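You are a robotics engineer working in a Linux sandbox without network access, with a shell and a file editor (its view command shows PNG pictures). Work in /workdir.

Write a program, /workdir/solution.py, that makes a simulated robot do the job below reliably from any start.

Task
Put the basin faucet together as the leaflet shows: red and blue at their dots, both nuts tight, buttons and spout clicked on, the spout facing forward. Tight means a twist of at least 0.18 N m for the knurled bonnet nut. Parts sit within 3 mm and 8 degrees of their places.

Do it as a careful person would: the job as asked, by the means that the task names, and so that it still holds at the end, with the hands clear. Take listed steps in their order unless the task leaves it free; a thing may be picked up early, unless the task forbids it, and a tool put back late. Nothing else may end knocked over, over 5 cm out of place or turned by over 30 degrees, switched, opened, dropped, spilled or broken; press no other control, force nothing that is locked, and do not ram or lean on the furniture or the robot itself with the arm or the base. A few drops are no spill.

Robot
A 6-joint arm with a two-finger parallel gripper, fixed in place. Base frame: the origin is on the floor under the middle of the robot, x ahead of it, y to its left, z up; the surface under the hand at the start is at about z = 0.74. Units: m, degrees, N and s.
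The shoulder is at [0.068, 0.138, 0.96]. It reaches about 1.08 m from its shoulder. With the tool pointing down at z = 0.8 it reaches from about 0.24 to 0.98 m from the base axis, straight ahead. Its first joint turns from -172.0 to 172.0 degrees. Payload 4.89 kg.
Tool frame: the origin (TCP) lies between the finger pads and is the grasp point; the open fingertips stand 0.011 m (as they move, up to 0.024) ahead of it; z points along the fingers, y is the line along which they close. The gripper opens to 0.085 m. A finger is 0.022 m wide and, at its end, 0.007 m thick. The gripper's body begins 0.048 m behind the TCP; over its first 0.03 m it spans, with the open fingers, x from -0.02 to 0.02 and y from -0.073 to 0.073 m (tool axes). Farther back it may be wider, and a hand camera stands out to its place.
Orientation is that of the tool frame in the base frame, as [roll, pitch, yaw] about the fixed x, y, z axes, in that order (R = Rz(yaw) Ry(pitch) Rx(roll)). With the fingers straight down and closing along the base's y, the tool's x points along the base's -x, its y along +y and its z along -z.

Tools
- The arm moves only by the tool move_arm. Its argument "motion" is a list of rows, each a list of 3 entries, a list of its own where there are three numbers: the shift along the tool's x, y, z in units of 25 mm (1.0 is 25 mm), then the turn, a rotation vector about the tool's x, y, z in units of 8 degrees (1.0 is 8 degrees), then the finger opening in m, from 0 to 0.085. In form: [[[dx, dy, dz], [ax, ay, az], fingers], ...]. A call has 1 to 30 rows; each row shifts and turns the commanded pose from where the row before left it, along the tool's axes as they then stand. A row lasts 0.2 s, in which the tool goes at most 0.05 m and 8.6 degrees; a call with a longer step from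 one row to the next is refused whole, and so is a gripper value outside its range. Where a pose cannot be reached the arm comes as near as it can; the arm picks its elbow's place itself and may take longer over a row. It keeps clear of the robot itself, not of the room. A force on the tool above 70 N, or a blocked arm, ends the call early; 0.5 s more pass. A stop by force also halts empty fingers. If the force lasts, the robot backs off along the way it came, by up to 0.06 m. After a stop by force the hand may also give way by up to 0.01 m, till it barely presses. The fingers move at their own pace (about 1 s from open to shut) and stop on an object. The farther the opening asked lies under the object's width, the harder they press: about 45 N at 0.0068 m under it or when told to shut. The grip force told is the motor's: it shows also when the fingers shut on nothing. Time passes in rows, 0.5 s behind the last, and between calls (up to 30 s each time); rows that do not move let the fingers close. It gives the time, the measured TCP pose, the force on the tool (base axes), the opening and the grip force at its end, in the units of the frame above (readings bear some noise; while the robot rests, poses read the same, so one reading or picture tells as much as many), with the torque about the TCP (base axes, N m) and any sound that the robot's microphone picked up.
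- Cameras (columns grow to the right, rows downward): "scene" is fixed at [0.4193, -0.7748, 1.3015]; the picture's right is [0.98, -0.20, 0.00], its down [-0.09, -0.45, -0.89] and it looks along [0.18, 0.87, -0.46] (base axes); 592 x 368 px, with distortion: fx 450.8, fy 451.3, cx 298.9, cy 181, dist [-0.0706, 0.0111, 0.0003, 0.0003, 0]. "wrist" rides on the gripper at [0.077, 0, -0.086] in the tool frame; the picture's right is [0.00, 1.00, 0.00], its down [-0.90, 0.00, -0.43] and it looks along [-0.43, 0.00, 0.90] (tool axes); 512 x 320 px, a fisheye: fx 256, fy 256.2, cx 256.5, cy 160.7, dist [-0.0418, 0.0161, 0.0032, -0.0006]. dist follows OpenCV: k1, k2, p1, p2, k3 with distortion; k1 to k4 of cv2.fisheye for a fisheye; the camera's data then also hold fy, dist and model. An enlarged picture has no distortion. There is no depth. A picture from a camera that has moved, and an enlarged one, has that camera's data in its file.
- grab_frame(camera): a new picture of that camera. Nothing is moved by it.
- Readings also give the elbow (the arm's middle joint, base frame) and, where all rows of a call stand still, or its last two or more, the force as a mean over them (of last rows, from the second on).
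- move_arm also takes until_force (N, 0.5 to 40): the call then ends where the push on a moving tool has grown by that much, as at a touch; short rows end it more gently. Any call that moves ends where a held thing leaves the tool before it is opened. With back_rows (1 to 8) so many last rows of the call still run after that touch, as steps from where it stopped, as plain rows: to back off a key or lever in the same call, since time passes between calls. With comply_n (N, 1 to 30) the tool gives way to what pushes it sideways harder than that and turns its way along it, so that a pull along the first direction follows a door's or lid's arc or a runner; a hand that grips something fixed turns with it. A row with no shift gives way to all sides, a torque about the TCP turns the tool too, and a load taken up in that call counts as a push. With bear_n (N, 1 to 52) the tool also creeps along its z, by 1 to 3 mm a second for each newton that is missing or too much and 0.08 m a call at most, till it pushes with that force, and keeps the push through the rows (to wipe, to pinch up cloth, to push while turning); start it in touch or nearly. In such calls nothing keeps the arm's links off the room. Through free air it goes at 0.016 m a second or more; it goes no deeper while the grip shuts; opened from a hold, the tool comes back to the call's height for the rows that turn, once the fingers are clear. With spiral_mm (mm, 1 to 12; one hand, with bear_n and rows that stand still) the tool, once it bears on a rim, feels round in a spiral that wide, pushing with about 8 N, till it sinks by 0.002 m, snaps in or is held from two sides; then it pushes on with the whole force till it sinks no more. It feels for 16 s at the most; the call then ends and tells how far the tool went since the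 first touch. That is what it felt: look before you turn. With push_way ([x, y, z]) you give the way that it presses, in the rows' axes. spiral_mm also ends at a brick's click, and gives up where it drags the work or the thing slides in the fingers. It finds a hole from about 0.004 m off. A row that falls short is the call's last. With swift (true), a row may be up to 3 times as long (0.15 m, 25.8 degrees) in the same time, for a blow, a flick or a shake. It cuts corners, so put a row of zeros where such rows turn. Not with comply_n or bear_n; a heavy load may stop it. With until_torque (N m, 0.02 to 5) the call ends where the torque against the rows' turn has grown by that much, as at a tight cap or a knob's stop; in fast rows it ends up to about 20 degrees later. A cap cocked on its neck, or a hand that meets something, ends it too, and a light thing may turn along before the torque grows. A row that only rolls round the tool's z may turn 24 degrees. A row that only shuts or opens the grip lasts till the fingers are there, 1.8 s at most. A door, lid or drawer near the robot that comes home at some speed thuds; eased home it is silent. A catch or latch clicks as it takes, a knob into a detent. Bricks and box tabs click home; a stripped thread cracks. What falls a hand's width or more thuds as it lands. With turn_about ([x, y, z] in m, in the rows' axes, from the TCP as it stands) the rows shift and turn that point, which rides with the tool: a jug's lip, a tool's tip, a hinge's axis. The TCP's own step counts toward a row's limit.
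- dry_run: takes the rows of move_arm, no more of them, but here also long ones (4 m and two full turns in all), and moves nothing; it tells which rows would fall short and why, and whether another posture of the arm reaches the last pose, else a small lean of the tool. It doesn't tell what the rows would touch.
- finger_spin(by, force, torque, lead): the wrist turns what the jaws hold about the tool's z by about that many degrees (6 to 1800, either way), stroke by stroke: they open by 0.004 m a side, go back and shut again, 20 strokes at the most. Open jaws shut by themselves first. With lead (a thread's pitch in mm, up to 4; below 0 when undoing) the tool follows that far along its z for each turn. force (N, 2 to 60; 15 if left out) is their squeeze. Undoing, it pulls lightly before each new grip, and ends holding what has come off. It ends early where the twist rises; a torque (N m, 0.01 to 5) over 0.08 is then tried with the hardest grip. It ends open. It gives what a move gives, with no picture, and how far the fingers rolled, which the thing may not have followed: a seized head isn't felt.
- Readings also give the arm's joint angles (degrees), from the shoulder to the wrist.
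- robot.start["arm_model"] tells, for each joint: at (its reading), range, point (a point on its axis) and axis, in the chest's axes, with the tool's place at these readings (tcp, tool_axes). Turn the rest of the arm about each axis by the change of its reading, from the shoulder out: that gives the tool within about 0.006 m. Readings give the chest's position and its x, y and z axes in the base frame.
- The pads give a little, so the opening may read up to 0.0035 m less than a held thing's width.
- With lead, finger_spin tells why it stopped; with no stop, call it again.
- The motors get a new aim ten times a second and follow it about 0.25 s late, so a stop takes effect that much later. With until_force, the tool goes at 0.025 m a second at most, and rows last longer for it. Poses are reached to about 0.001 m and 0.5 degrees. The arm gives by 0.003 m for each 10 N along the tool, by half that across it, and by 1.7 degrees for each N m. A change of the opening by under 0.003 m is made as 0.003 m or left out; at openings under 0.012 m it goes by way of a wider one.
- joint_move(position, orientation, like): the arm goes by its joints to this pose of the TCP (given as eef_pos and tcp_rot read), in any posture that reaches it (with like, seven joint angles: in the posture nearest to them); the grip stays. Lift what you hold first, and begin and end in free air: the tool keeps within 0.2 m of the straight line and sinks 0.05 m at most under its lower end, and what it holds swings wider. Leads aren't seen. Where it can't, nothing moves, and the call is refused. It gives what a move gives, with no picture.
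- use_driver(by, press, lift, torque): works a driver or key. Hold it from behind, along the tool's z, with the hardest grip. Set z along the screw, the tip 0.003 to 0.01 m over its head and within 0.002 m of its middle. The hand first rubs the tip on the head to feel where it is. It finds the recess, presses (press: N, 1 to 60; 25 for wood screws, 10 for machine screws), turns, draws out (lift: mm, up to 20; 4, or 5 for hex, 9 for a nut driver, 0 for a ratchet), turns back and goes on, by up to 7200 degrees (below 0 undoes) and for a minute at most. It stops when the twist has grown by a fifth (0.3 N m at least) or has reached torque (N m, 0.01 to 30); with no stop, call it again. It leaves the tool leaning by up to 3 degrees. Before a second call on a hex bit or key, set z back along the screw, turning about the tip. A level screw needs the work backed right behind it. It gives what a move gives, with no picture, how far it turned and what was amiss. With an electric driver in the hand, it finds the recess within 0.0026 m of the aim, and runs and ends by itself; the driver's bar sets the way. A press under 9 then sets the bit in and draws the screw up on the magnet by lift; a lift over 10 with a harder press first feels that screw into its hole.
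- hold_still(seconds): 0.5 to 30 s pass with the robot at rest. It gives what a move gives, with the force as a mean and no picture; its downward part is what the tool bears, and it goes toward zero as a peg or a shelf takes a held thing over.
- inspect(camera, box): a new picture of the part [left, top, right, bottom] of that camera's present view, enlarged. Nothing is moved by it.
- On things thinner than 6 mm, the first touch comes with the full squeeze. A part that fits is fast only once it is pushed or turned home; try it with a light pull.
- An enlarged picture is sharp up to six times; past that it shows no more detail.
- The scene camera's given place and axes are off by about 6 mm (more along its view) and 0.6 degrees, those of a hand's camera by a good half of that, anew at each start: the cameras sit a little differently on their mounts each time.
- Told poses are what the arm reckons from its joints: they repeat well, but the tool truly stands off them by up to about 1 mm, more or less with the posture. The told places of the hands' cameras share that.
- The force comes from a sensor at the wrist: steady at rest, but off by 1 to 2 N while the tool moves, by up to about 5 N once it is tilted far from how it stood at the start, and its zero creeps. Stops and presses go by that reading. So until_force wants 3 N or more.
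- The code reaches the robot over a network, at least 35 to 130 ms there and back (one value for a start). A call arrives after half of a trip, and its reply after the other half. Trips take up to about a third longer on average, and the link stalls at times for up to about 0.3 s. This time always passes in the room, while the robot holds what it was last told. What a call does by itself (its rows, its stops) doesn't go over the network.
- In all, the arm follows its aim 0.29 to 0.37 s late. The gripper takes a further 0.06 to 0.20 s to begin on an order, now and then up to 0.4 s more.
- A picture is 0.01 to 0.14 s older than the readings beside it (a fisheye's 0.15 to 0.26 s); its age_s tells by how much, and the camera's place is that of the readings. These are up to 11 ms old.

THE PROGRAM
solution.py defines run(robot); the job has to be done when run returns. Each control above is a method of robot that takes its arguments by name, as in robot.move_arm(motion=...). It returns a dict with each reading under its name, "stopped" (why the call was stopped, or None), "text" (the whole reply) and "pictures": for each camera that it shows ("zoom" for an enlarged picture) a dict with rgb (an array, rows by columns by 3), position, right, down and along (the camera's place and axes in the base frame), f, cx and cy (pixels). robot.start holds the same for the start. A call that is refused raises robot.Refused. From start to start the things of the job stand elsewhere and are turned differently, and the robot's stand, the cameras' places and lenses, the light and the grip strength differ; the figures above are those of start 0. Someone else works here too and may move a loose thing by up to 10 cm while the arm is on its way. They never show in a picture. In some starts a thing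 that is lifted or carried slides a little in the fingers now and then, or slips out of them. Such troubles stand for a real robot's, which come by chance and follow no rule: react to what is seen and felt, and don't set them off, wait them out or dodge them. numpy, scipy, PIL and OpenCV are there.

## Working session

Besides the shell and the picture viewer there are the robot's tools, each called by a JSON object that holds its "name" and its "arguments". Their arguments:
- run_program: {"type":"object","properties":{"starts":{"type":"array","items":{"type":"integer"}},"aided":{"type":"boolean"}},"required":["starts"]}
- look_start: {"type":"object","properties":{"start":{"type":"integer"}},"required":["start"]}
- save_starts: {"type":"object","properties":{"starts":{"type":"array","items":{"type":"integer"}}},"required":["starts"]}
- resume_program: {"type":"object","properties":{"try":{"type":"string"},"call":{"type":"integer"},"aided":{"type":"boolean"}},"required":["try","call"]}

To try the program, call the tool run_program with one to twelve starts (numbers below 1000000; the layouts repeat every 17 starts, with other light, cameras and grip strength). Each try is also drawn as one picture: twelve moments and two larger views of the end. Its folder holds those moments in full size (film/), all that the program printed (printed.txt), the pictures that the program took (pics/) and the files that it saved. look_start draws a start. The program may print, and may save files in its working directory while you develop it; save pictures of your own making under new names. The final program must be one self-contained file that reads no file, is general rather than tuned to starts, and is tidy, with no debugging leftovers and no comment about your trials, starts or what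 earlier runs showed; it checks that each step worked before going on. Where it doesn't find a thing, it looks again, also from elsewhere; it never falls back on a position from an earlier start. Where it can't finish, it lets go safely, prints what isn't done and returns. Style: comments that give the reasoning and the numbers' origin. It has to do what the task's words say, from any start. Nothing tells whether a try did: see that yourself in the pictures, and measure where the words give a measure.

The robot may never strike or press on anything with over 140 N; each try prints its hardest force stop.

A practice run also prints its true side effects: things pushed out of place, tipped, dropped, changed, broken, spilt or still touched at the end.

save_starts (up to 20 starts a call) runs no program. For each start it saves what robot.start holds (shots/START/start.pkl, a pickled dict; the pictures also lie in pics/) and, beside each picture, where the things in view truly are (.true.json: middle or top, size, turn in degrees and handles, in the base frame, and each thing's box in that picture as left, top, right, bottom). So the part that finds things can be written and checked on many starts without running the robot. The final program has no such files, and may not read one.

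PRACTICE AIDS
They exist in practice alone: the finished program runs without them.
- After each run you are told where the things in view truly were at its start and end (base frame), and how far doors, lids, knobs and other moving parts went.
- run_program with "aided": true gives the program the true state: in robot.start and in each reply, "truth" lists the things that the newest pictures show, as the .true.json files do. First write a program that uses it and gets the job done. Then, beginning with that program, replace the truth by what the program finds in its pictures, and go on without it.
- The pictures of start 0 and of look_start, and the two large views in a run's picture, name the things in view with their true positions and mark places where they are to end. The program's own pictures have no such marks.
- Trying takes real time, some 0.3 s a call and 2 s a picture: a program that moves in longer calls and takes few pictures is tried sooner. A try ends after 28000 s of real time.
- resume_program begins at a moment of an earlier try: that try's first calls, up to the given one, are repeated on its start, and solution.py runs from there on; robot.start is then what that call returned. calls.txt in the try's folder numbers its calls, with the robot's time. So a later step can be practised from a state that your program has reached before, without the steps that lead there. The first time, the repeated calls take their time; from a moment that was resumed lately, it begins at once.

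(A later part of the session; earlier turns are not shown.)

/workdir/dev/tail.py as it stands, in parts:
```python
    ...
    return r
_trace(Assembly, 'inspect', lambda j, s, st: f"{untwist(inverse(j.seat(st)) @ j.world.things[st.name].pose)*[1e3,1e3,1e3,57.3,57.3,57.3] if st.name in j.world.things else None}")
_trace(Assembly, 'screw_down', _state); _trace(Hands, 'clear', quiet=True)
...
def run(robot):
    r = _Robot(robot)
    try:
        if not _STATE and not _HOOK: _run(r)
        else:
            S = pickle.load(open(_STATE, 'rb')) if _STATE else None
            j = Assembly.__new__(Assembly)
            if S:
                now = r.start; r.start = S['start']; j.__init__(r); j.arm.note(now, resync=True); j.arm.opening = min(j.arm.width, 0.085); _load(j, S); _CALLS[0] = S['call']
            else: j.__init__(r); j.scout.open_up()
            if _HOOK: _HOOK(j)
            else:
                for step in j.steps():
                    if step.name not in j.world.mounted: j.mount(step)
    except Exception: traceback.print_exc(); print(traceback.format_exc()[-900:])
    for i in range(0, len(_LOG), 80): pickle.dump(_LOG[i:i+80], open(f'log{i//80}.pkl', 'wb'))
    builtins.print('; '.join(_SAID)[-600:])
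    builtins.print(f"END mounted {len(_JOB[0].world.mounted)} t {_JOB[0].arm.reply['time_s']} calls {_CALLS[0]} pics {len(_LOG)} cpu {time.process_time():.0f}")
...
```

{"name": "run_program", "arguments": {"starts": [255,256,258,259,262,263,264,265,266,267,268,270], "aided": true}}

```text
start 255: the program ran to its end; ended at 239 s after 124 calls; force stops 0; side effects: none; picture: runs/046_start255/film.png
truly, at the start (base frame, m): red valve cartridge middle [0.763, 0.181, 0.77], turned -2.0 degrees; chrome valve cover middle [0.661, 0.695, 0.76], turned 68.0 degrees; cross handle middle [0.702, 0.522, 0.748], turned -14.0 degrees; blue valve cartridge middle [0.432, 0.444, 0.77], turned 22.0 degrees; chrome valve cover middle [0.837, -0.281, 0.76], turned 115.0 degrees; cross handle middle [0.774, -0.134, 0.748], turned 95.0 degrees; black spout seal middle [0.854, -0.131, 0.744], turned -157.0 degrees; drain lift rod middle [0.76, 0.459, 0.793], turned -65.0 degrees; knurled bonnet nut middle [0.49, 0.527, 0.748], turned 145.0 degrees; red index button middle [0.563, 0.43, 0.746], turned -32.0 degrees; knurled bonnet nut middle [0.724, -0.003, 0.748], turned 49.0 degrees; blue index button middle [0.812, 0.126, 0.746], turned 78.0 degrees; faucet spout middle [0.833, 0.315, 0.799], turned -169.0 degrees
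truly, at the end (base frame, m): red valve cartridge middle [0.635, 0.308, 0.806], turned 11.0 degrees; chrome valve cover middle [0.661, 0.695, 0.76], turned 68.0 degrees; cross handle middle [0.702, 0.522, 0.748], turned -14.0 degrees; blue valve cartridge middle [0.432, 0.444, 0.77], turned 22.0 degrees; chrome valve cover middle [0.837, -0.281, 0.76], turned 115.0 degrees; cross handle middle [0.774, -0.134, 0.748], turned 95.0 degrees; black spout seal middle [0.854, -0.131, 0.744], turned -157.0 degrees; drain lift rod middle [0.76, 0.459, 0.793], turned -65.0 degrees; knurled bonnet nut middle [0.49, 0.527, 0.748], turned 145.0 degrees; red index button middle [0.563, 0.43, 0.746], turned -32.0 degrees; knurled bonnet nut middle [0.724, -0.003, 0.748], turned 49.0 degrees; blue index button middle [0.812, 0.126, 0.746], turned 78.0 degrees; faucet spout middle [0.833, 0.315, 0.799], turned -169.0 degrees; spout rest middle [0.795, 0.383, 0.768], turned -65.0 degrees; leaflet middle [1.013, 0.223, 0.873], turned -80.0 degrees
Traceback (most recent call last):
  File "solution.py", line 2146, in run
    if not _STATE and not _HOOK: _run(r)
                                 ~~~~^^^
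  File "solution.py", line 2043, in run
    assembly.work()
    ~~~~~~~~~~~~~^^
  File "solution.py", line 2037, in work
    self.mount(step)
    ~~~~~~~~~~^^^^^^
  File "solution.py", line 2127, in _mount2
    return _mount(self, step)
  File "solution.py", line 2025, in mount
    self.check(step)
    ~~~~~~~~~~^^^^^^
  File "solution.py", line 2015, in check
    if not any(self.inspect(step, sides) and self.is_home(step) for sides in (3, 6)):
           ~~~^^^^^^^^^^^^^^^^^^^^^^^^^^^^^^^^^^^^^^^^^^^^^^^^^^^^^^^^^^^^^^^^^^^^^^
  File "solution.py", line 2015, in <genexpr>
    if not any(self.inspect(step, sides) and self.is_home(step) for sides in (3, 6)):
               ~~~~~~~~~~~~^^^^^^^^^^^^^
  File "solution.py", line 2072, in g
    if not quiet: print(f"{arm.reply['time_s']:6.1f} #{_CALLS[0]} p{len(_LOG)} {' '*len(_CTX)}{label} -> {_fmt(r)} {after(_JOB[0], *a) if after else ''}", flush=True)
                                                                                                                    ~~~~~^^^^^^^^^^^^^
TypeError: <lambda>() takes 3 positional arguments but 4 were given

END mounted 0 t 238.5 calls 124 pics 35 cpu 72

start 256: the program ran to its end; ended at 215 s after 114 calls; force stops 0; side effects: none; picture: runs/046_start256/film.png
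truly, at the start (base frame, m): red valve cartridge middle [0.465, 0.527, 0.77], turned 21.0 degrees; chrome valve cover middle [0.314, 0.857, 0.76], turned 149.0 degrees; cross handle middle [0.371, 0.429, 0.748], turned -3.0 degrees; blue valve cartridge middle [0.241, 0.566, 0.77], turned -153.0 degrees; chrome valve cover middle [0.745, 0.634, 0.76], turned 161.0 degrees; cross handle middle [0.813, 0.458, 0.748], turned 50.0 degrees; black spout seal middle [0.667, 0.484, 0.744], turned -124.0 degrees; drain lift rod middle [0.404, 0.798, 0.793], turned -5.0 degrees; knurled bonnet nut middle [0.187, 0.701, 0.748], turned 145.0 degrees; red index button middle [0.403, 0.55, 0.746], turned 152.0 degrees; knurled bonnet nut middle [0.922, 0.597, 0.748], turned -37.0 degrees; blue index button middle [0.798, 0.551, 0.746], turned 16.0 degrees; faucet spout middle [0.443, 0.863, 0.758], turned 70.0 degrees
truly, at the end (base frame, m): red valve cartridge middle [0.459, 0.622, 0.806], turned -12.0 degrees; chrome valve cover middle [0.314, 0.857, 0.76], turned 149.0 degrees; cross handle middle [0.371, 0.429, 0.748], turned -3.0 degrees; blue valve cartridge middle [0.241, 0.566, 0.77], turned -153.0 degrees; chrome valve cover middle [0.745, 0.634, 0.76], turned 161.0 degrees; cross handle middle [0.813, 0.458, 0.748], turned 50.0 degrees; black spout seal middle [0.667, 0.484, 0.744], turned -124.0 degrees; drain lift rod middle [0.404, 0.798, 0.793], turned -5.0 degrees; knurled bonnet nut middle [0.187, 0.701, 0.748], turned 145.0 degrees; red index button middle [0.403, 0.55, 0.746], turned 152.0 degrees; knurled bonnet nut middle [0.922, 0.597, 0.748], turned -37.0 degrees; blue index button middle [0.798, 0.551, 0.746], turned 16.0 degrees; faucet spout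 middle [0.443, 0.863, 0.758], turned 70.0 degrees; spout rest middle [0.488, 0.79, 0.768], turned -5.0 degrees
Traceback (most recent call last):
  File "solution.py", line 2146, in run
    if not _STATE and not _HOOK: _run(r)
                                 ~~~~^^^
  File "solution.py", line 2043, in run
    assembly.work()
    ~~~~~~~~~~~~~^^
  File "solution.py", line 2037, in work
    self.mount(step)
    ~~~~~~~~~~^^^^^^
  File "solution.py", line 2127, in _mount2
    return _mount(self, step)
  File "solution.py", line 2025, in mount
    self.check(step)
    ~~~~~~~~~~^^^^^^
  File "solution.py", line 2015, in check
    if not any(self.inspect(step, sides) and self.is_home(step) for sides in (3, 6)):
           ~~~^^^^^^^^^^^^^^^^^^^^^^^^^^^^^^^^^^^^^^^^^^^^^^^^^^^^^^^^^^^^^^^^^^^^^^
  File "solution.py", line 2015, in <genexpr>
    if not any(self.inspect(step, sides) and self.is_home(step) for sides in (3, 6)):
               ~~~~~~~~~~~~^^^^^^^^^^^^^
  File "solution.py", line 2072, in g
    if not quiet: print(f"{arm.reply['time_s']:6.1f} #{_CALLS[0]} p{len(_LOG)} {' '*len(_CTX)}{label} -> {_fmt(r)} {after(_JOB[0], *a) if after else ''}", flush=True)
                                                                                                                    ~~~~~^^^^^^^^^^^^^
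TypeError: <lambda>() takes 3 positional arguments but 4 were given

END mounted 0 t 214.8 calls 114 pics 32 cpu 92

start 258: the program ran to its end; ended at 251 s after 131 calls; force stops 0; side effects: none; picture: runs/046_start258/film.png
truly, at the start (base frame, m): red valve cartridge middle [0.745, 0.754, 0.77], turned -76.0 degrees; chrome valve cover middle [0.156, 0.887, 0.76], turned -6.0 degrees; cross handle middle [-0.045, 0.652, 0.748], turned 48.0 degrees; blue valve cartridge middle [0.075, 0.678, 0.77], turned -164.0 degrees; chrome valve cover middle [0.77, 0.561, 0.76], turned 124.0 degrees; cross handle middle [0.613, 0.856, 0.748], turned -131.0 degrees; black spout seal middle [0.301, 0.546, 0.744], turned 60.0 degrees; drain lift rod middle [0.343, 0.863, 0.793], turned -20.0 degrees; knurled bonnet nut middle [0.154, 0.496, 0.748], turned 156.0 degrees; red index button middle [0.183, 0.668, 0.746], turned 133.0 degrees; knurled bonnet nut middle [0.625, 0.493, 0.748], turned 72.0 degrees; blue index button middle [0.678, 0.657, 0.746], turned -66.0 degrees; faucet spout middle [0.465, 0.803, 0.779], turned -98.0 degrees
truly, at the end (base frame, m): red valve cartridge middle [0.349, 0.682, 0.806], turned -95.0 degrees; chrome valve cover middle [0.156, 0.887, 0.76], turned -6.0 degrees; cross handle middle [-0.045, 0.652, 0.748], turned 48.0 degrees; blue valve cartridge middle [0.075, 0.678, 0.77], turned -164.0 degrees; chrome valve cover middle [0.77, 0.561, 0.76], turned 124.0 degrees; cross handle middle [0.613, 0.856, 0.748], turned -131.0 degrees; black spout seal middle [0.301, 0.546, 0.744], turned 60.0 degrees; drain lift rod middle [0.343, 0.863, 0.793], turned -20.0 degrees; knurled bonnet nut middle [0.154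, 0.496, 0.748], turned 156.0 degrees; red index button middle [0.183, 0.668, 0.746], turned 133.0 degrees; knurled bonnet nut middle [0.625, 0.493, 0.748], turned 72.0 degrees; blue index button middle [0.678, 0.657, 0.746], turned -66.0 degrees; faucet spout middle [0.465, 0.803, 0.779], turned -98.0 degrees; spout rest middle [0.422, 0.834, 0.768], turned -20.0 degrees
Traceback (most recent call last):
  File "solution.py", line 2146, in run
    if not _STATE and not _HOOK: _run(r)
                                 ~~~~^^^
  File "solution.py", line 2043, in run
    assembly.work()
    ~~~~~~~~~~~~~^^
  File "solution.py", line 2037, in work
    self.mount(step)
    ~~~~~~~~~~^^^^^^
  File "solution.py", line 2127, in _mount2
    return _mount(self, step)
  File "solution.py", line 2025, in mount
    self.check(step)
    ~~~~~~~~~~^^^^^^
  File "solution.py", line 2015, in check
    if not any(self.inspect(step, sides) and self.is_home(step) for sides in (3, 6)):
           ~~~^^^^^^^^^^^^^^^^^^^^^^^^^^^^^^^^^^^^^^^^^^^^^^^^^^^^^^^^^^^^^^^^^^^^^^
  File "solution.py", line 2015, in <genexpr>
    if not any(self.inspect(step, sides) and self.is_home(step) for sides in (3, 6)):
               ~~~~~~~~~~~~^^^^^^^^^^^^^
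  File "solution.py", line 2072, in g
    if not quiet: print(f"{arm.reply['time_s']:6.1f} #{_CALLS[0]} p{len(_LOG)} {' '*len(_CTX)}{label} -> {_fmt(r)} {after(_JOB[0], *a) if after else ''}", flush=True)
                                                                                                                    ~~~~~^^^^^^^^^^^^^
TypeError: <lambda>() takes 3 positional arguments but 4 were given

END mounted 0 t 250.7 calls 131 pics 36 cpu 124

start 259: the program ran to its end; ended at 233 s after 118 calls; force stops 0; side effects: none; picture: runs/046_start259/film.png
truly, at the start (base frame, m): red valve cartridge middle [0.496, 0.501, 0.77], turned 60.0 degrees; chrome valve cover middle [0.181, 0.815, 0.76], turned 171.0 degrees; cross handle middle [0.293, 0.869, 0.748], turned -156.0 degrees; blue valve cartridge middle [0.358, 0.574, 0.77], turned -76.0 degrees; chrome valve cover middle [0.852, 0.625, 0.76], turned 35.0 degrees; cross handle middle [0.941, 0.414, 0.748], turned -77.0 degrees; black spout seal middle [0.643, 0.461, 0.744], turned 43.0 degrees; drain lift rod middle [0.525, 0.687, 0.793], turned -15.0 degrees; knurled bonnet nut middle [0.343, 0.488, 0.748], turned -1.0 degrees; red index button middle [0.46, 0.768, 0.746], turned -146.0 degrees; knurled bonnet nut middle [0.858, 0.45, 0.748], turned 89.0 degrees; blue index button middle [0.815, 0.5, 0.746], turned -84.0 degrees; faucet spout middle [0.601, 0.749, 0.76], turned 45.0 degrees
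truly, at the end (base frame, m): red valve cartridge middle [0.496, 0.597, 0.806], turned 76.0 degrees; chrome valve cover middle [0.181, 0.815, 0.76], turned 171.0 degrees; cross handle middle [0.293, 0.869, 0.748], turned -156.0 degrees; blue valve cartridge middle [0.358, 0.574, 0.77], turned -76.0 degrees; chrome valve cover middle [0.852, 0.625, 0.76], turned 35.0 degrees; cross handle middle [0.941, 0.414, 0.748], turned -77.0 degrees; black spout seal middle [0.643, 0.461, 0.744], turned 43.0 degrees; drain lift rod middle [0.525, 0.687, 0.793], turned -15.0 degrees; knurled bonnet nut middle [0.343, 0.488, 0.748], turned -1.0 degrees; red index button middle [0.46, 0.768, 0.746], turned -146.0 degrees; knurled bonnet nut middle [0.858, 0.45, 0.748], turned 89.0 degrees; blue index button middle [0.815, 0.5, 0.746], turned -84.0 degrees; faucet spout middle [0.601, 0.749, 0.76], turned 45.0 degrees; spout rest middle [0.606, 0.665, 0.768], turned -15.0 degrees
Traceback (most recent call last):
  File "solution.py", line 2146, in run
    if not _STATE and not _HOOK: _run(r)
                                 ~~~~^^^
  File "solution.py", line 2043, in run
    assembly.work()
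    ~~~~~~~~~~~~~^^
  File "solution.py", line 2037, in work
    self.mount(step)
    ~~~~~~~~~~^^^^^^
  File "solution.py", line 2127, in _mount2
    return _mount(self, step)
  File "solution.py", line 2025, in mount
    self.check(step)
    ~~~~~~~~~~^^^^^^
  File "solution.py", line 2015, in check
    if not any(self.inspect(step, sides) and self.is_home(step) for sides in (3, 6)):
           ~~~^^^^^^^^^^^^^^^^^^^^^^^^^^^^^^^^^^^^^^^^^^^^^^^^^^^^^^^^^^^^^^^^^^^^^^
  File "solution.py", line 2015, in <genexpr>
    if not any(self.inspect(step, sides) and self.is_home(step) for sides in (3, 6)):
               ~~~~~~~~~~~~^^^^^^^^^^^^^
  File "solution.py", line 2072, in g
    if not quiet: print(f"{arm.reply['time_s']:6.1f} #{_CALLS[0]} p{len(_LOG)} {' '*len(_CTX)}{label} -> {_fmt(r)} {after(_JOB[0], *a) if after else ''}", flush=True)
                                                                                                                    ~~~~~^^^^^^^^^^^^^
TypeError: <lambda>() takes 3 positional arguments but 4 were given

END mounted 0 t 232.5 calls 118 pics 33 cpu 101

start 262: the program ran to its end; ended at 247 s after 125 calls; force stops 0; side effects: none; picture: runs/046_start262/film.png
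truly, at the start (base frame, m): red valve cartridge middle [0.831, 0.28, 0.77], turned 151.0 degrees; chrome valve cover middle [0.167, 0.562, 0.76], turned 113.0 degrees; cross handle middle [0.395, 0.731, 0.748], turned -45.0 degrees; blue valve cartridge middle [0.413, 0.584, 0.77], turned -140.0 degrees; chrome valve cover middle [0.809, 0.16, 0.76], turned 43.0 degrees; cross handle middle [0.732, 0.469, 0.748], turned -40.0 degrees; black spout seal middle [0.881, 0.327, 0.744], turned 98.0 degrees; drain lift rod middle [0.506, 0.62, 0.793], turned -17.0 degrees; knurled bonnet nut middle [0.385, 0.523, 0.748], turned 30.0 degrees; red index button middle [0.463, 0.532, 0.746], turned 126.0 degrees; knurled bonnet nut middle [0.942, 0.391, 0.748], turned 57.0 degrees; blue index button middle [0.829, 0.394, 0.746], turned -141.0 degrees; faucet spout middle [0.66, 0.55, 0.753], turned -44.0 degrees
truly, at the end (base frame, m): red valve cartridge middle [0.545, 0.453, 0.806], turned 148.0 degrees; chrome valve cover middle [0.167, 0.562, 0.76], turned 113.0 degrees; cross handle middle [0.395, 0.731, 0.748], turned -45.0 degrees; blue valve cartridge middle [0.413, 0.584, 0.77], turned -140.0 degrees; chrome valve cover middle [0.809, 0.16, 0.76], turned 43.0 degrees; cross handle middle [0.732, 0.469, 0.748], turned -40.0 degrees; black spout seal middle [0.881, 0.327, 0.744], turned 98.0 degrees; drain lift rod middle [0.506, 0.62, 0.793], turned -17.0 degrees; knurled bonnet nut middle [0.385, 0.523, 0.748], turned 30.0 degrees; red index button middle [0.463, 0.532, 0.746], turned 126.0 degrees; knurled bonnet nut middle [0.942, 0.391, 0.748], turned 57.0 degrees; blue index button middle [0.829, 0.394, 0.746], turned -141.0 degrees; faucet spout middle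 [0.66, 0.55, 0.753], turned -44.0 degrees; spout rest middle [0.586, 0.596, 0.768], turned -17.0 degrees
Traceback (most recent call last):
  File "solution.py", line 2146, in run
    if not _STATE and not _HOOK: _run(r)
                                 ~~~~^^^
  File "solution.py", line 2043, in run
    assembly.work()
    ~~~~~~~~~~~~~^^
  File "solution.py", line 2037, in work
    self.mount(step)
    ~~~~~~~~~~^^^^^^
  File "solution.py", line 2127, in _mount2
    return _mount(self, step)
  File "solution.py", line 2025, in mount
    self.check(step)
    ~~~~~~~~~~^^^^^^
  File "solution.py", line 2015, in check
    if not any(self.inspect(step, sides) and self.is_home(step) for sides in (3, 6)):
           ~~~^^^^^^^^^^^^^^^^^^^^^^^^^^^^^^^^^^^^^^^^^^^^^^^^^^^^^^^^^^^^^^^^^^^^^^
  File "solution.py", line 2015, in <genexpr>
    if not any(self.inspect(step, sides) and self.is_home(step) for sides in (3, 6)):
               ~~~~~~~~~~~~^^^^^^^^^^^^^
  File "solution.py", line 2072, in g
    if not quiet: print(f"{arm.reply['time_s']:6.1f} #{_CALLS[0]} p{len(_LOG)} {' '*len(_CTX)}{label} -> {_fmt(r)} {after(_JOB[0], *a) if after else ''}", flush=True)
                                                                                                                    ~~~~~^^^^^^^^^^^^^
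TypeError: <lambda>() takes 3 positional arguments but 4 were given

END mounted 0 t 246.6 calls 125 pics 35 cpu 114

start 263: the program ran to its end; ended at 325 s after 153 calls; force stops 0; side effects: none; picture: runs/046_start263/film.png
truly, at the start (base frame, m): red valve cartridge middle [0.511, 0.659, 0.77], turned -120.0 degrees; chrome valve cover middle [0.147, 0.669, 0.76], turned -174.0 degrees; cross handle middle [0.185, 0.832, 0.748], turned 28.0 degrees; blue valve cartridge middle [0.15, 0.604, 0.77], turned -75.0 degrees; chrome valve cover middle [0.609, 0.436, 0.76], turned 71.0 degrees; cross handle middle [0.73, 0.672, 0.748], turned -9.0 degrees; black spout seal middle [0.558, 0.736, 0.744], turned -165.0 degrees; drain lift rod middle [0.248, 0.743, 0.793], turned 1.0 degrees; knurled bonnet nut middle [0.127, 0.393, 0.748], turned -39.0 degrees; red index button middle [0.223, 0.506, 0.746], turned -76.0 degrees; knurled bonnet nut middle [0.68, 0.578, 0.748], turned -96.0 degrees; blue index button middle [0.635, 0.684, 0.746], turned -12.0 degrees; faucet spout middle [0.36, 0.694, 0.76], turned -78.0 degrees
truly, at the end (base frame, m): red valve cartridge middle [0.349, 0.594, 0.806], turned -89.0 degrees; chrome valve cover middle [0.147, 0.669, 0.76], turned -174.0 degrees; cross handle middle [0.185, 0.832, 0.748], turned 28.0 degrees; blue valve cartridge middle [0.15, 0.604, 0.77], turned -75.0 degrees; chrome valve cover middle [0.609, 0.436, 0.76], turned 71.0 degrees; cross handle middle [0.73, 0.672, 0.748], turned -9.0 degrees; black spout seal middle [0.558, 0.736, 0.744], turned -165.0 degrees; drain lift rod middle [0.248, 0.743, 0.793], turned 1.0 degrees; knurled bonnet nut middle [0.127, 0.393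, 0.748], turned -39.0 degrees; red index button middle [0.223, 0.506, 0.746], turned -76.0 degrees; knurled bonnet nut middle [0.68, 0.578, 0.748], turned -96.0 degrees; blue index button middle [0.635, 0.684, 0.746], turned -12.0 degrees; faucet spout middle [0.36, 0.694, 0.76], turned -78.0 degrees; spout rest middle [0.333, 0.744, 0.768], turned 1.0 degrees
Traceback (most recent call last):
  File "solution.py", line 2146, in run
    if not _STATE and not _HOOK: _run(r)
                                 ~~~~^^^
  File "solution.py", line 2043, in run
    assembly.work()
    ~~~~~~~~~~~~~^^
  File "solution.py", line 2037, in work
    self.mount(step)
    ~~~~~~~~~~^^^^^^
  File "solution.py", line 2127, in _mount2
    return _mount(self, step)
  File "solution.py", line 2025, in mount
    self.check(step)
    ~~~~~~~~~~^^^^^^
  File "solution.py", line 2015, in check
    if not any(self.inspect(step, sides) and self.is_home(step) for sides in (3, 6)):
           ~~~^^^^^^^^^^^^^^^^^^^^^^^^^^^^^^^^^^^^^^^^^^^^^^^^^^^^^^^^^^^^^^^^^^^^^^
  File "solution.py", line 2015, in <genexpr>
    if not any(self.inspect(step, sides) and self.is_home(step) for sides in (3, 6)):
               ~~~~~~~~~~~~^^^^^^^^^^^^^
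  File "solution.py", line 2072, in g
    if not quiet: print(f"{arm.reply['time_s']:6.1f} #{_CALLS[0]} p{len(_LOG)} {' '*len(_CTX)}{label} -> {_fmt(r)} {after(_JOB[0], *a) if after else ''}", flush=True)
                                                                                                                    ~~~~~^^^^^^^^^^^^^
TypeError: <lambda>() takes 3 positional arguments but 4 were given
The hot cartridge: it slipped out of the fingers.
END mounted 0 t 324.8 calls 153 pics 42 cpu 132

start 264: the program ran to its end; ended at 228 s after 118 calls; force stops 0; side effects: none; picture: runs/046_start264/film.png
truly, at the start (base frame, m): red valve cartridge middle [0.284, 0.563, 0.77], turned -164.0 degrees; chrome valve cover middle [-0.06, 0.652, 0.76], turned -138.0 degrees; cross handle middle [-0.037, 0.897, 0.748], turned 157.0 degrees; blue valve cartridge middle [0.08, 0.625, 0.77], turned 141.0 degrees; chrome valve cover middle [0.638, 0.775, 0.76], turned 37.0 degrees; cross handle middle [0.528, 0.574, 0.748], turned 142.0 degrees; black spout seal middle [0.059, 0.735, 0.744], turned -149.0 degrees; drain lift rod middle [0.05, 0.803, 0.793], turned 7.0 degrees; knurled bonnet nut middle [-0.045, 0.543, 0.748], turned 24.0 degrees; red index button middle [0.119, 0.723, 0.746], turned 32.0 degrees; knurled bonnet nut middle [0.594, 0.672, 0.748], turned -96.0 degrees; blue index button middle [0.536, 0.794, 0.746], turned 100.0 degrees; faucet spout middle [0.232, 0.804, 0.759], turned -20.0 degrees
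truly, at the end (base frame, m): red valve cartridge middle [0.167, 0.666, 0.806], turned -173.0 degrees; chrome valve cover middle [-0.06, 0.652, 0.76], turned -138.0 degrees; cross handle middle [-0.037, 0.897, 0.748], turned 157.0 degrees; blue valve cartridge middle [0.08, 0.625, 0.77], turned 141.0 degrees; chrome valve cover middle [0.638, 0.775, 0.76], turned 37.0 degrees; cross handle middle [0.528, 0.574, 0.748], turned 142.0 degrees; black spout seal middle [0.059, 0.735, 0.744], turned -149.0 degrees; drain lift rod middle [0.05, 0.803, 0.793], turned 7.0 degrees; knurled bonnet nut middle [-0.045, 0.543, 0.748], turned 24.0 degrees; red index button middle [0.119, 0.723, 0.746], turned 32.0 degrees; knurled bonnet nut middle [0.594, 0.672, 0.748], turned -96.0 degrees; blue index button middle [0.536, 0.794, 0.746], turned 100.0 degrees; faucet spout middle [0.232, 0.804, 0.759], turned -20.0 degrees; spout rest middle [0.134, 0.813, 0.768], turned 7.0 degrees
Traceback (most recent call last):
  File "solution.py", line 2146, in run
    if not _STATE and not _HOOK: _run(r)
                                 ~~~~^^^
  File "solution.py", line 2043, in run
    assembly.work()
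    ~~~~~~~~~~~~~^^
  File "solution.py", line 2037, in work
    self.mount(step)
    ~~~~~~~~~~^^^^^^
  File "solution.py", line 2127, in _mount2
    return _mount(self, step)
  File "solution.py", line 2025, in mount
    self.check(step)
    ~~~~~~~~~~^^^^^^
  File "solution.py", line 2015, in check
    if not any(self.inspect(step, sides) and self.is_home(step) for sides in (3, 6)):
           ~~~^^^^^^^^^^^^^^^^^^^^^^^^^^^^^^^^^^^^^^^^^^^^^^^^^^^^^^^^^^^^^^^^^^^^^^
  File "solution.py", line 2015, in <genexpr>
    if not any(self.inspect(step, sides) and self.is_home(step) for sides in (3, 6)):
               ~~~~~~~~~~~~^^^^^^^^^^^^^
  File "solution.py", line 2072, in g
    if not quiet: print(f"{arm.reply['time_s']:6.1f} #{_CALLS[0]} p{len(_LOG)} {' '*len(_CTX)}{label} -> {_fmt(r)} {after(_JOB[0], *a) if after else ''}", flush=True)
                                                                                                                    ~~~~~^^^^^^^^^^^^^
TypeError: <lambda>() takes 3 positional arguments but 4 were given

END mounted 0 t 227.9 calls 118 pics 33 cpu 102

start 265: the program ran to its end; ended at 236 s after 119 calls; force stops 0; side effects: none; picture: runs/046_start265/film.png
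truly, at the start (base frame, m): red valve cartridge middle [0.272, 0.477, 0.77], turned 15.0 degrees; chrome valve cover middle [-0.237, 0.678, 0.76], turned -47.0 degrees; cross handle middle [0.022, 0.417, 0.748], turned 27.0 degrees; blue valve cartridge middle [0.311, 0.58, 0.77], turned 58.0 degrees; chrome valve cover middle [0.613, 0.834, 0.76], turned 9.0 degrees; cross handle middle [0.311, 0.725, 0.748], turned -83.0 degrees; black spout seal middle [0.406, 0.495, 0.744], turned -82.0 degrees; drain lift rod middle [0.006, 0.773, 0.793], turned 15.0 degrees; knurled bonnet nut middle [-0.141, 0.582, 0.748], turned -18.0 degrees; red index button middle [0.014, 0.589, 0.746], turned -3.0 degrees; knurled bonnet nut middle [0.598, 0.6, 0.748], turned 82.0 degrees; blue index button middle [0.45, 0.552, 0.746], turned -12.0 degrees; faucet spout middle [0.099, 0.717, 0.753], turned 98.0 degrees
truly, at the end (base frame, m): red valve cartridge middle [0.127, 0.603, 0.806], turned 12.0 degrees; chrome valve cover middle [-0.237, 0.678, 0.76], turned -47.0 degrees; cross handle middle [0.022, 0.417, 0.748], turned 27.0 degrees; blue valve cartridge middle [0.311, 0.58, 0.77], turned 58.0 degrees; chrome valve cover middle [0.613, 0.834, 0.76], turned 9.0 degrees; cross handle middle [0.311, 0.725, 0.748], turned -83.0 degrees; black spout seal middle [0.406, 0.495, 0.744], turned -82.0 degrees; drain lift rod middle [0.006, 0.773, 0.793], turned 15.0 degrees; knurled bonnet nut middle [-0.141, 0.582, 0.748], turned -18.0 degrees; red index button middle [0.014, 0.589, 0.746], turned -3.0 degrees; knurled bonnet nut middle [0.598, 0.6, 0.748], turned 82.0 degrees; blue index button middle [0.45, 0.552, 0.746], turned -12.0 degrees; faucet spout middle [0.099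, 0.717, 0.753], turned 98.0 degrees; spout rest middle [0.088, 0.794, 0.768], turned 15.0 degrees
Traceback (most recent call last):
  File "solution.py", line 2146, in run
    if not _STATE and not _HOOK: _run(r)
                                 ~~~~^^^
  File "solution.py", line 2043, in run
    assembly.work()
    ~~~~~~~~~~~~~^^
  File "solution.py", line 2037, in work
    self.mount(step)
    ~~~~~~~~~~^^^^^^
  File "solution.py", line 2127, in _mount2
    return _mount(self, step)
  File "solution.py", line 2025, in mount
    self.check(step)
    ~~~~~~~~~~^^^^^^
  File "solution.py", line 2015, in check
    if not any(self.inspect(step, sides) and self.is_home(step) for sides in (3, 6)):
           ~~~^^^^^^^^^^^^^^^^^^^^^^^^^^^^^^^^^^^^^^^^^^^^^^^^^^^^^^^^^^^^^^^^^^^^^^
  File "solution.py", line 2015, in <genexpr>
    if not any(self.inspect(step, sides) and self.is_home(step) for sides in (3, 6)):
               ~~~~~~~~~~~~^^^^^^^^^^^^^
  File "solution.py", line 2072, in g
    if not quiet: print(f"{arm.reply['time_s']:6.1f} #{_CALLS[0]} p{len(_LOG)} {' '*len(_CTX)}{label} -> {_fmt(r)} {after(_JOB[0], *a) if after else ''}", flush=True)
                                                                                                                    ~~~~~^^^^^^^^^^^^^
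TypeError: <lambda>() takes 3 positional arguments but 4 were given

END mounted 0 t 235.5 calls 119 pics 34 cpu 113

start 266: the program ran to its end; ended at 437 s after 208 calls; force stops 0; side effects: none; picture: runs/046_start266/film.png
truly, at the start (base frame, m): red valve cartridge middle [0.609, 0.511, 0.77], turned 6.0 degrees; chrome valve cover middle [-0.078, 0.658, 0.76], turned 100.0 degrees; cross handle middle [-0.147, 0.559, 0.748], turned 92.0 degrees; blue valve cartridge middle [0.04, 0.677, 0.77], turned 106.0 degrees; chrome valve cover middle [0.756, 0.693, 0.76], turned 6.0 degrees; cross handle middle [0.607, 0.712, 0.748], turned 70.0 degrees; black spout seal middle [0.459, 0.855, 0.744], turned 80.0 degrees; drain lift rod middle [0.084, 0.846, 0.793], turned -3.0 degrees; knurled bonnet nut middle [0.121, 0.611, 0.748], turned 59.0 degrees; red index button middle [0.088, 0.767, 0.746], turned 1.0 degrees; knurled bonnet nut middle [0.546, 0.578, 0.748], turned 132.0 degrees; blue index button middle [0.491, 0.772, 0.746], turned -138.0 degrees; faucet spout middle [0.062, 0.936, 0.753], turned -109.0 degrees
truly, at the end (base frame, m): red valve cartridge middle [0.241, 0.686, 0.806], turned -88.0 degrees; chrome valve cover middle [-0.078, 0.658, 0.76], turned 100.0 degrees; cross handle middle [-0.147, 0.559, 0.748], turned 92.0 degrees; blue valve cartridge middle [0.04, 0.677, 0.77], turned 106.0 degrees; chrome valve cover middle [0.756, 0.693, 0.76], turned 6.0 degrees; cross handle middle [0.607, 0.712, 0.748], turned 70.0 degrees; black spout seal middle [0.459, 0.855, 0.744], turned 80.0 degrees; drain lift rod middle [0.084, 0.846, 0.793], turned -3.0 degrees; knurled bonnet nut middle [0.121, 0.611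, 0.748], turned 59.0 degrees; red index button middle [0.088, 0.767, 0.746], turned 1.0 degrees; knurled bonnet nut middle [0.546, 0.578, 0.748], turned 132.0 degrees; blue index button middle [0.491, 0.772, 0.746], turned -138.0 degrees; faucet spout middle [0.062, 0.936, 0.753], turned -109.0 degrees; spout rest middle [0.169, 0.842, 0.768], turned -2.0 degrees
Traceback (most recent call last):
  File "solution.py", line 2146, in run
    if not _STATE and not _HOOK: _run(r)
                                 ~~~~^^^
  File "solution.py", line 2043, in run
    assembly.work()
    ~~~~~~~~~~~~~^^
  File "solution.py", line 2037, in work
    self.mount(step)
    ~~~~~~~~~~^^^^^^
  File "solution.py", line 2127, in _mount2
    return _mount(self, step)
  File "solution.py", line 2025, in mount
    self.check(step)
    ~~~~~~~~~~^^^^^^
  File "solution.py", line 2015, in check
    if not any(self.inspect(step, sides) and self.is_home(step) for sides in (3, 6)):
           ~~~^^^^^^^^^^^^^^^^^^^^^^^^^^^^^^^^^^^^^^^^^^^^^^^^^^^^^^^^^^^^^^^^^^^^^^
  File "solution.py", line 2015, in <genexpr>
    if not any(self.inspect(step, sides) and self.is_home(step) for sides in (3, 6)):
               ~~~~~~~~~~~~^^^^^^^^^^^^^
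  File "solution.py", line 2072, in g
    if not quiet: print(f"{arm.reply['time_s']:6.1f} #{_CALLS[0]} p{len(_LOG)} {' '*len(_CTX)}{label} -> {_fmt(r)} {after(_JOB[0], *a) if after else ''}", flush=True)
                                                                                                                    ~~~~~^^^^^^^^^^^^^
TypeError: <lambda>() takes 3 positional arguments but 4 were given
The hot cartridge: it slipped out of the fingers.; The hot cartridge: a place is out of reach.
END mounted 0 t 436.7 calls 208 pics 57 cpu 156

start 267: the program ran to its end; ended at 228 s after 113 calls; force stops 0; side effects: none; picture: runs/046_start267/film.png
truly, at the start (base frame, m): red valve cartridge middle [0.531, 0.654, 0.77], turned -174.0 degrees; chrome valve cover middle [0.048, 0.485, 0.76], turned -62.0 degrees; cross handle middle [0.073, 0.617, 0.748], turned 165.0 degrees; blue valve cartridge middle [0.194, 0.549, 0.77], turned -105.0 degrees; chrome valve cover middle [0.63, 0.69, 0.76], turned -134.0 degrees; cross handle middle [0.723, 0.678, 0.748], turned -143.0 degrees; black spout seal middle [0.645, 0.388, 0.744], turned -7.0 degrees; drain lift rod middle [0.216, 0.714, 0.793], turned 7.0 degrees; knurled bonnet nut middle [0.188, 0.435, 0.748], turned -150.0 degrees; red index button middle [0.198, 0.491, 0.746], turned 149.0 degrees; knurled bonnet nut middle [0.808, 0.546, 0.748], turned 164.0 degrees; blue index button middle [0.643, 0.535, 0.746], turned -4.0 degrees; faucet spout middle [0.262, 0.666, 0.796], turned 30.0 degrees
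truly, at the end (base frame, m): red valve cartridge middle [0.33, 0.546, 0.806], turned 172.0 degrees; chrome valve cover middle [0.048, 0.485, 0.76], turned -62.0 degrees; cross handle middle [0.073, 0.617, 0.748], turned 165.0 degrees; blue valve cartridge middle [0.194, 0.549, 0.77], turned -105.0 degrees; chrome valve cover middle [0.63, 0.69, 0.76], turned -134.0 degrees; cross handle middle [0.723, 0.678, 0.748], turned -143.0 degrees; black spout seal middle [0.645, 0.388, 0.744], turned -7.0 degrees; drain lift rod middle [0.216, 0.714, 0.793], turned 7.0 degrees; knurled bonnet nut middle [0.188, 0.435, 0.748], turned -150.0 degrees; red index button middle [0.198, 0.491, 0.746], turned 149.0 degrees; knurled bonnet nut middle [0.808, 0.546, 0.748], turned 164.0 degrees; blue index button middle [0.643, 0.535, 0.746], turned -4.0 degrees; faucet spout middle [0.262, 0.666, 0.796], turned 30.0 degrees; spout rest middle [0.301, 0.723, 0.768], turned 6.0 degrees
Traceback (most recent call last):
  File "solution.py", line 2146, in run
    if not _STATE and not _HOOK: _run(r)
                                 ~~~~^^^
  File "solution.py", line 2043, in run
    assembly.work()
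    ~~~~~~~~~~~~~^^
  File "solution.py", line 2037, in work
    self.mount(step)
    ~~~~~~~~~~^^^^^^
  File "solution.py", line 2127, in _mount2
    return _mount(self, step)
  File "solution.py", line 2025, in mount
    self.check(step)
    ~~~~~~~~~~^^^^^^
  File "solution.py", line 2015, in check
    if not any(self.inspect(step, sides) and self.is_home(step) for sides in (3, 6)):
           ~~~^^^^^^^^^^^^^^^^^^^^^^^^^^^^^^^^^^^^^^^^^^^^^^^^^^^^^^^^^^^^^^^^^^^^^^
  File "solution.py", line 2015, in <genexpr>
    if not any(self.inspect(step, sides) and self.is_home(step) for sides in (3, 6)):
               ~~~~~~~~~~~~^^^^^^^^^^^^^
  File "solution.py", line 2072, in g
    if not quiet: print(f"{arm.reply['time_s']:6.1f} #{_CALLS[0]} p{len(_LOG)} {' '*len(_CTX)}{label} -> {_fmt(r)} {after(_JOB[0], *a) if after else ''}", flush=True)
                                                                                                                    ~~~~~^^^^^^^^^^^^^
TypeError: <lambda>() takes 3 positional arguments but 4 were given

END mounted 0 t 227.4 calls 113 pics 32 cpu 90

start 268: the program ran to its end; ended at 247 s after 121 calls; force stops 0; side effects: none; picture: runs/046_start268/film.png
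truly, at the start (base frame, m): red valve cartridge middle [0.557, 0.372, 0.77], turned 71.0 degrees; chrome valve cover middle [-0.058, 0.61, 0.76], turned 91.0 degrees; cross handle middle [0.064, 0.765, 0.748], turned -97.0 degrees; blue valve cartridge middle [0.358, 0.405, 0.77], turned 134.0 degrees; chrome valve cover middle [0.835, 0.58, 0.76], turned 167.0 degrees; cross handle middle [0.702, 0.246, 0.748], turned 64.0 degrees; black spout seal middle [0.789, 0.475, 0.744], turned -74.0 degrees; drain lift rod middle [0.243, 0.66, 0.793], turned -4.0 degrees; knurled bonnet nut middle [0.224, 0.361, 0.748], turned -160.0 degrees; red index button middle [0.274, 0.75, 0.746], turned 11.0 degrees; knurled bonnet nut middle [0.72, 0.384, 0.748], turned 125.0 degrees; blue index button middle [0.587, 0.643, 0.746], turned 132.0 degrees; faucet spout middle [0.341, 0.678, 0.776], turned 158.0 degrees; spout rest middle [0.327, 0.654, 0.768], turned -4.0 degrees
truly, at the end (base frame, m): red valve cartridge middle [0.306, 0.525, 0.806], turned 79.0 degrees; chrome valve cover middle [-0.058, 0.61, 0.76], turned 91.0 degrees; cross handle middle [0.064, 0.765, 0.748], turned -97.0 degrees; blue valve cartridge middle [0.358, 0.405, 0.77], turned 134.0 degrees; chrome valve cover middle [0.835, 0.58, 0.76], turned 167.0 degrees; cross handle middle [0.702, 0.246, 0.748], turned 64.0 degrees; black spout seal middle [0.789, 0.475, 0.744], turned -74.0 degrees; drain lift rod middle [0.243, 0.66, 0.793], turned -4.0 degrees; knurled bonnet nut middle [0.224, 0.361, 0.748], turned -160.0 degrees; red index button middle [0.274, 0.75, 0.746], turned 11.0 degrees; knurled bonnet nut middle [0.72, 0.384, 0.748], turned 125.0 degrees; blue index button middle [0.587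, 0.643, 0.746], turned 132.0 degrees; faucet spout middle [0.341, 0.678, 0.776], turned 158.0 degrees; spout rest middle [0.327, 0.654, 0.768], turned -4.0 degrees
Traceback (most recent call last):
  File "solution.py", line 2146, in run
    if not _STATE and not _HOOK: _run(r)
                                 ~~~~^^^
  File "solution.py", line 2043, in run
    assembly.work()
    ~~~~~~~~~~~~~^^
  File "solution.py", line 2037, in work
    self.mount(step)
    ~~~~~~~~~~^^^^^^
  File "solution.py", line 2127, in _mount2
    return _mount(self, step)
  File "solution.py", line 2025, in mount
    self.check(step)
    ~~~~~~~~~~^^^^^^
  File "solution.py", line 2015, in check
    if not any(self.inspect(step, sides) and self.is_home(step) for sides in (3, 6)):
           ~~~^^^^^^^^^^^^^^^^^^^^^^^^^^^^^^^^^^^^^^^^^^^^^^^^^^^^^^^^^^^^^^^^^^^^^^
  File "solution.py", line 2015, in <genexpr>
    if not any(self.inspect(step, sides) and self.is_home(step) for sides in (3, 6)):
               ~~~~~~~~~~~~^^^^^^^^^^^^^
  File "solution.py", line 2072, in g
    if not quiet: print(f"{arm.reply['time_s']:6.1f} #{_CALLS[0]} p{len(_LOG)} {' '*len(_CTX)}{label} -> {_fmt(r)} {after(_JOB[0], *a) if after else ''}", flush=True)
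                                                                                                                    ~~~~~^^^^^^^^^^^^^
TypeError: <lambda>() takes 3 positional arguments but 4 were given

END mounted 0 t 246.7 calls 121 pics 33 cpu 124

start 270: the program ran to its end; ended at 232 s after 118 calls; force stops 0; side effects: none; picture: runs/046_start270/film.png
truly, at the start (base frame, m): red valve cartridge middle [0.937, 0.239, 0.77], turned -41.0 degrees; chrome valve cover middle [0.397, 0.398, 0.76], turned 50.0 degrees; cross handle middle [0.408, 0.585, 0.748], turned 15.0 degrees; blue valve cartridge middle [0.307, 0.604, 0.77], turned 16.0 degrees; chrome valve cover middle [0.883, 0.317, 0.76], turned 110.0 degrees; cross handle middle [0.692, 0.089, 0.748], turned -167.0 degrees; black spout seal middle [0.5, 0.563, 0.744], turned -119.0 degrees; drain lift rod middle [0.603, 0.511, 0.793], turned -36.0 degrees; knurled bonnet nut middle [0.377, 0.276, 0.748], turned -81.0 degrees; red index button middle [0.488, 0.436, 0.746], turned -101.0 degrees; knurled bonnet nut middle [0.872, 0.075, 0.748], turned 150.0 degrees; blue index button middle [0.87, 0.252, 0.746], turned 47.0 degrees; faucet spout middle [0.696, 0.57, 0.758], turned 16.0 degrees
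truly, at the end (base frame, m): red valve cartridge middle [0.586, 0.329, 0.806], turned -39.0 degrees; chrome valve cover middle [0.397, 0.398, 0.76], turned 50.0 degrees; cross handle middle [0.408, 0.585, 0.748], turned 15.0 degrees; blue valve cartridge middle [0.307, 0.604, 0.77], turned 16.0 degrees; chrome valve cover middle [0.883, 0.317, 0.76], turned 110.0 degrees; cross handle middle [0.692, 0.089, 0.748], turned -167.0 degrees; black spout seal middle [0.5, 0.563, 0.744], turned -119.0 degrees; drain lift rod middle [0.603, 0.511, 0.793], turned -36.0 degrees; knurled bonnet nut middle [0.377, 0.276, 0.748], turned -81.0 degrees; red index button middle [0.488, 0.436, 0.746], turned -101.0 degrees; knurled bonnet nut middle [0.872, 0.075, 0.748], turned 150.0 degrees; blue index button middle [0.87, 0.252, 0.746], turned 47.0 degrees; faucet spout middle [0.696, 0.57, 0.758], turned 16.0 degrees; spout rest middle [0.671, 0.461, 0.768], turned -36.0 degrees
Traceback (most recent call last):
  File "solution.py", line 2146, in run
    if not _STATE and not _HOOK: _run(r)
                                 ~~~~^^^
  File "solution.py", line 2043, in run
    assembly.work()
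    ~~~~~~~~~~~~~^^
  File "solution.py", line 2037, in work
    self.mount(step)
    ~~~~~~~~~~^^^^^^
  File "solution.py", line 2127, in _mount2
    return _mount(self, step)
  File "solution.py", line 2025, in mount
    self.check(step)
    ~~~~~~~~~~^^^^^^
  File "solution.py", line 2015, in check
    if not any(self.inspect(step, sides) and self.is_home(step) for sides in (3, 6)):
           ~~~^^^^^^^^^^^^^^^^^^^^^^^^^^^^^^^^^^^^^^^^^^^^^^^^^^^^^^^^^^^^^^^^^^^^^^
  File "solution.py", line 2015, in <genexpr>
    if not any(self.inspect(step, sides) and self.is_home(step) for sides in (3, 6)):
               ~~~~~~~~~~~~^^^^^^^^^^^^^
  File "solution.py", line 2072, in g
    if not quiet: print(f"{arm.reply['time_s']:6.1f} #{_CALLS[0]} p{len(_LOG)} {' '*len(_CTX)}{label} -> {_fmt(r)} {after(_JOB[0], *a) if after else ''}", flush=True)
                                                                                                                    ~~~~~^^^^^^^^^^^^^
TypeError: <lambda>() takes 3 positional arguments but 4 were given

END mounted 0 t 232.1 calls 118 pics 33 cpu 98
```

```bash
cd /workdir; sed -i "s/_trace(Assembly, 'inspect', lambda j, s, st:/_trace(Assembly, 'inspect', lambda j, s, st, *a:/; s/except Exception: traceback.print_exc(); print(traceback.format_exc()\[-900:\])/except Exception: print('Traceback ' + traceback.format_exc()[-1500:])/" dev/tail.py; dev/tr 046_start266 "hot cartridge" | grep -v "fit " | cut -c1-150 | head -30
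```

```text
==== hot cartridge #84 cpu 90
 175.8 #90 p30 confirm:hot cartridge -> True <cartridge [609. 510.85 30. ] up1.00 yaw-171 err[-0. -0.1 -0. ]>
 175.8 #90 p30 plan:hot cartridge -> Plan(0.08 w0.027 work [ 0. 0. 63.25] z[ 0. 0. -1.]) 
 183.3 #94 p31 feel:7 -> False tip 40.1 F[-0.6 0.2 0.5] w0.0275 g0.1 
 184.8 #95 p31 close_on:hot cartridge -> [-0.81 0. 63.8 ] axis[ 0. 0. -57.3] <cartridge [609.32 510.9 30. ] up1.00 yaw-171 err[ 0.3 -0.1 -0. ]>
 188.1 #96 p31 feel:14 -> False held@[ 260.44 -188.73 50. ] F[-0.3 0. -0.6] w0.0088 g27.2 
 !! move_arm thud stopped in row 14: the held thing left the tool
The hot cartridge: it slipped out of the fingers.
 196.9 #100 p31 feel:12 -> False tip 175.6 F[-0.3 0.1 0. ] w0.0272 g0.0 
 221.7 #115 p36 search:hot cartridge,0.6,0.2 -> 0.61 <cartridge [342.69 556.33 9.9 ] up0.00 yaw-97 err[-0.3 1.3 -0.1]>
 278.4 #133 p42 confirm:hot cartridge -> True <cartridge [343.16 555.66 9.9 ] up0.00 yaw-97 err[ 0.2 0.7 -0.1]>
 278.4 #133 p42 plan:hot cartridge -> Plan(2.45 w0.038 other [ 3.42 12.77 29.4 ] z[-0.13 -0.48 -0.87]) 
The hot cartridge: a place is out of reach.
 295.5 #137 p42 feel:12 -> False tip 126.5 F[1.3 0.7 0.7] w0.038 g0.0 
 324.4 #155 p48 confirm:hot cartridge -> True <cartridge [343.03 555.37 9.39] up-0.00 yaw-97 err[ 0. 0.4 -0.6]>
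 324.4 #155 p48 plan:hot cartridge -> Plan(2.73 w0.038 other [-16.88 9.75 22.83] z[ 0.75 -0.43 -0.5 ]) 
 340.0 #159 p49 feel:7 -> False tip 5.7 F[0.1 0.3 0.8] w0.0383 g0.1 
 341.5 #160 p49 close_on:hot cartridge -> [-10.05 -0. 27.92] axis[ 49.62 0. -28.65] <cartridge [343.04 555.23 9.37] up-0.00 yaw-97 err[ 0. 0.2 -0.6]>
 345.1 #161 p49 feel:14 -> False held@[ 26.1 -138.91 58.77] F[ 0.7 0. -0.8] w0.02 g25.8 
 351.3 #164 p50 check_held: -> [-10.57 -0.18 27.85] axis[ 49.62 0.07 -28.65] <cartridge [341.62 513.45 54.16] up1.00 yaw150 err[-0.4 0.4 0.2]>
 356.1 #166 p50 feel:4,0.002 -> True held@[ -6.82 -175.95 0.16] F[0.9 3.5 0.3] w0.02 g26.2 
 360.7 #168 p50 feel:12 -> False tip 25.4 F[ 0.2 3.7 -0.4] w0.038 g0.0 
 360.7 #168 p50 set_aside:hot cartridge -> 
 369.4 #174 p52 confirm:hot cartridge -> True <cartridge [341.86 513.35 30. ] up1.00 yaw152 err[-0.1 0.3 -0. ]>
 369.4 #174 p52 plan:hot cartridge -> Plan(0.04 w0.027 work [ 0. 0. 63.25] z[ 0. 0. -1.]) 
 377.0 #178 p53 feel:7 -> False tip 39.1 F[0.2 0.4 0.9] w0.0268 g0.0 
 378.5 #179 p53 close_on:hot cartridge -> [ 0.45 0. 62.9 ] axis[ 0. 0. -57.3] <cartridge [341.93 513.97 30. ] up1.00 yaw152 err[-0.1 1. 0. ]>
 381.8 #180 p53 feel:14 -> False held@[ -6.54 -175.35 49.1 ] F[-0.4 0.5 -0.5] w0.0092 g26.2 
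 386.4 #183 p54 check_held: -> [-0.2 -0.32 62.8 ] axis[ 0. 0. -57.3] <cartridge [242.36 685.73 95.5 ] up1.00 yaw-178 err[ 0.4 -0.3 -0.5]>
 390.2 #185 p54 feel:4,0.002 -> True held@[-100.22 0.27 51.6 ] F[-0.3 0.4 -0.6] w0.0092 g25.6 
```

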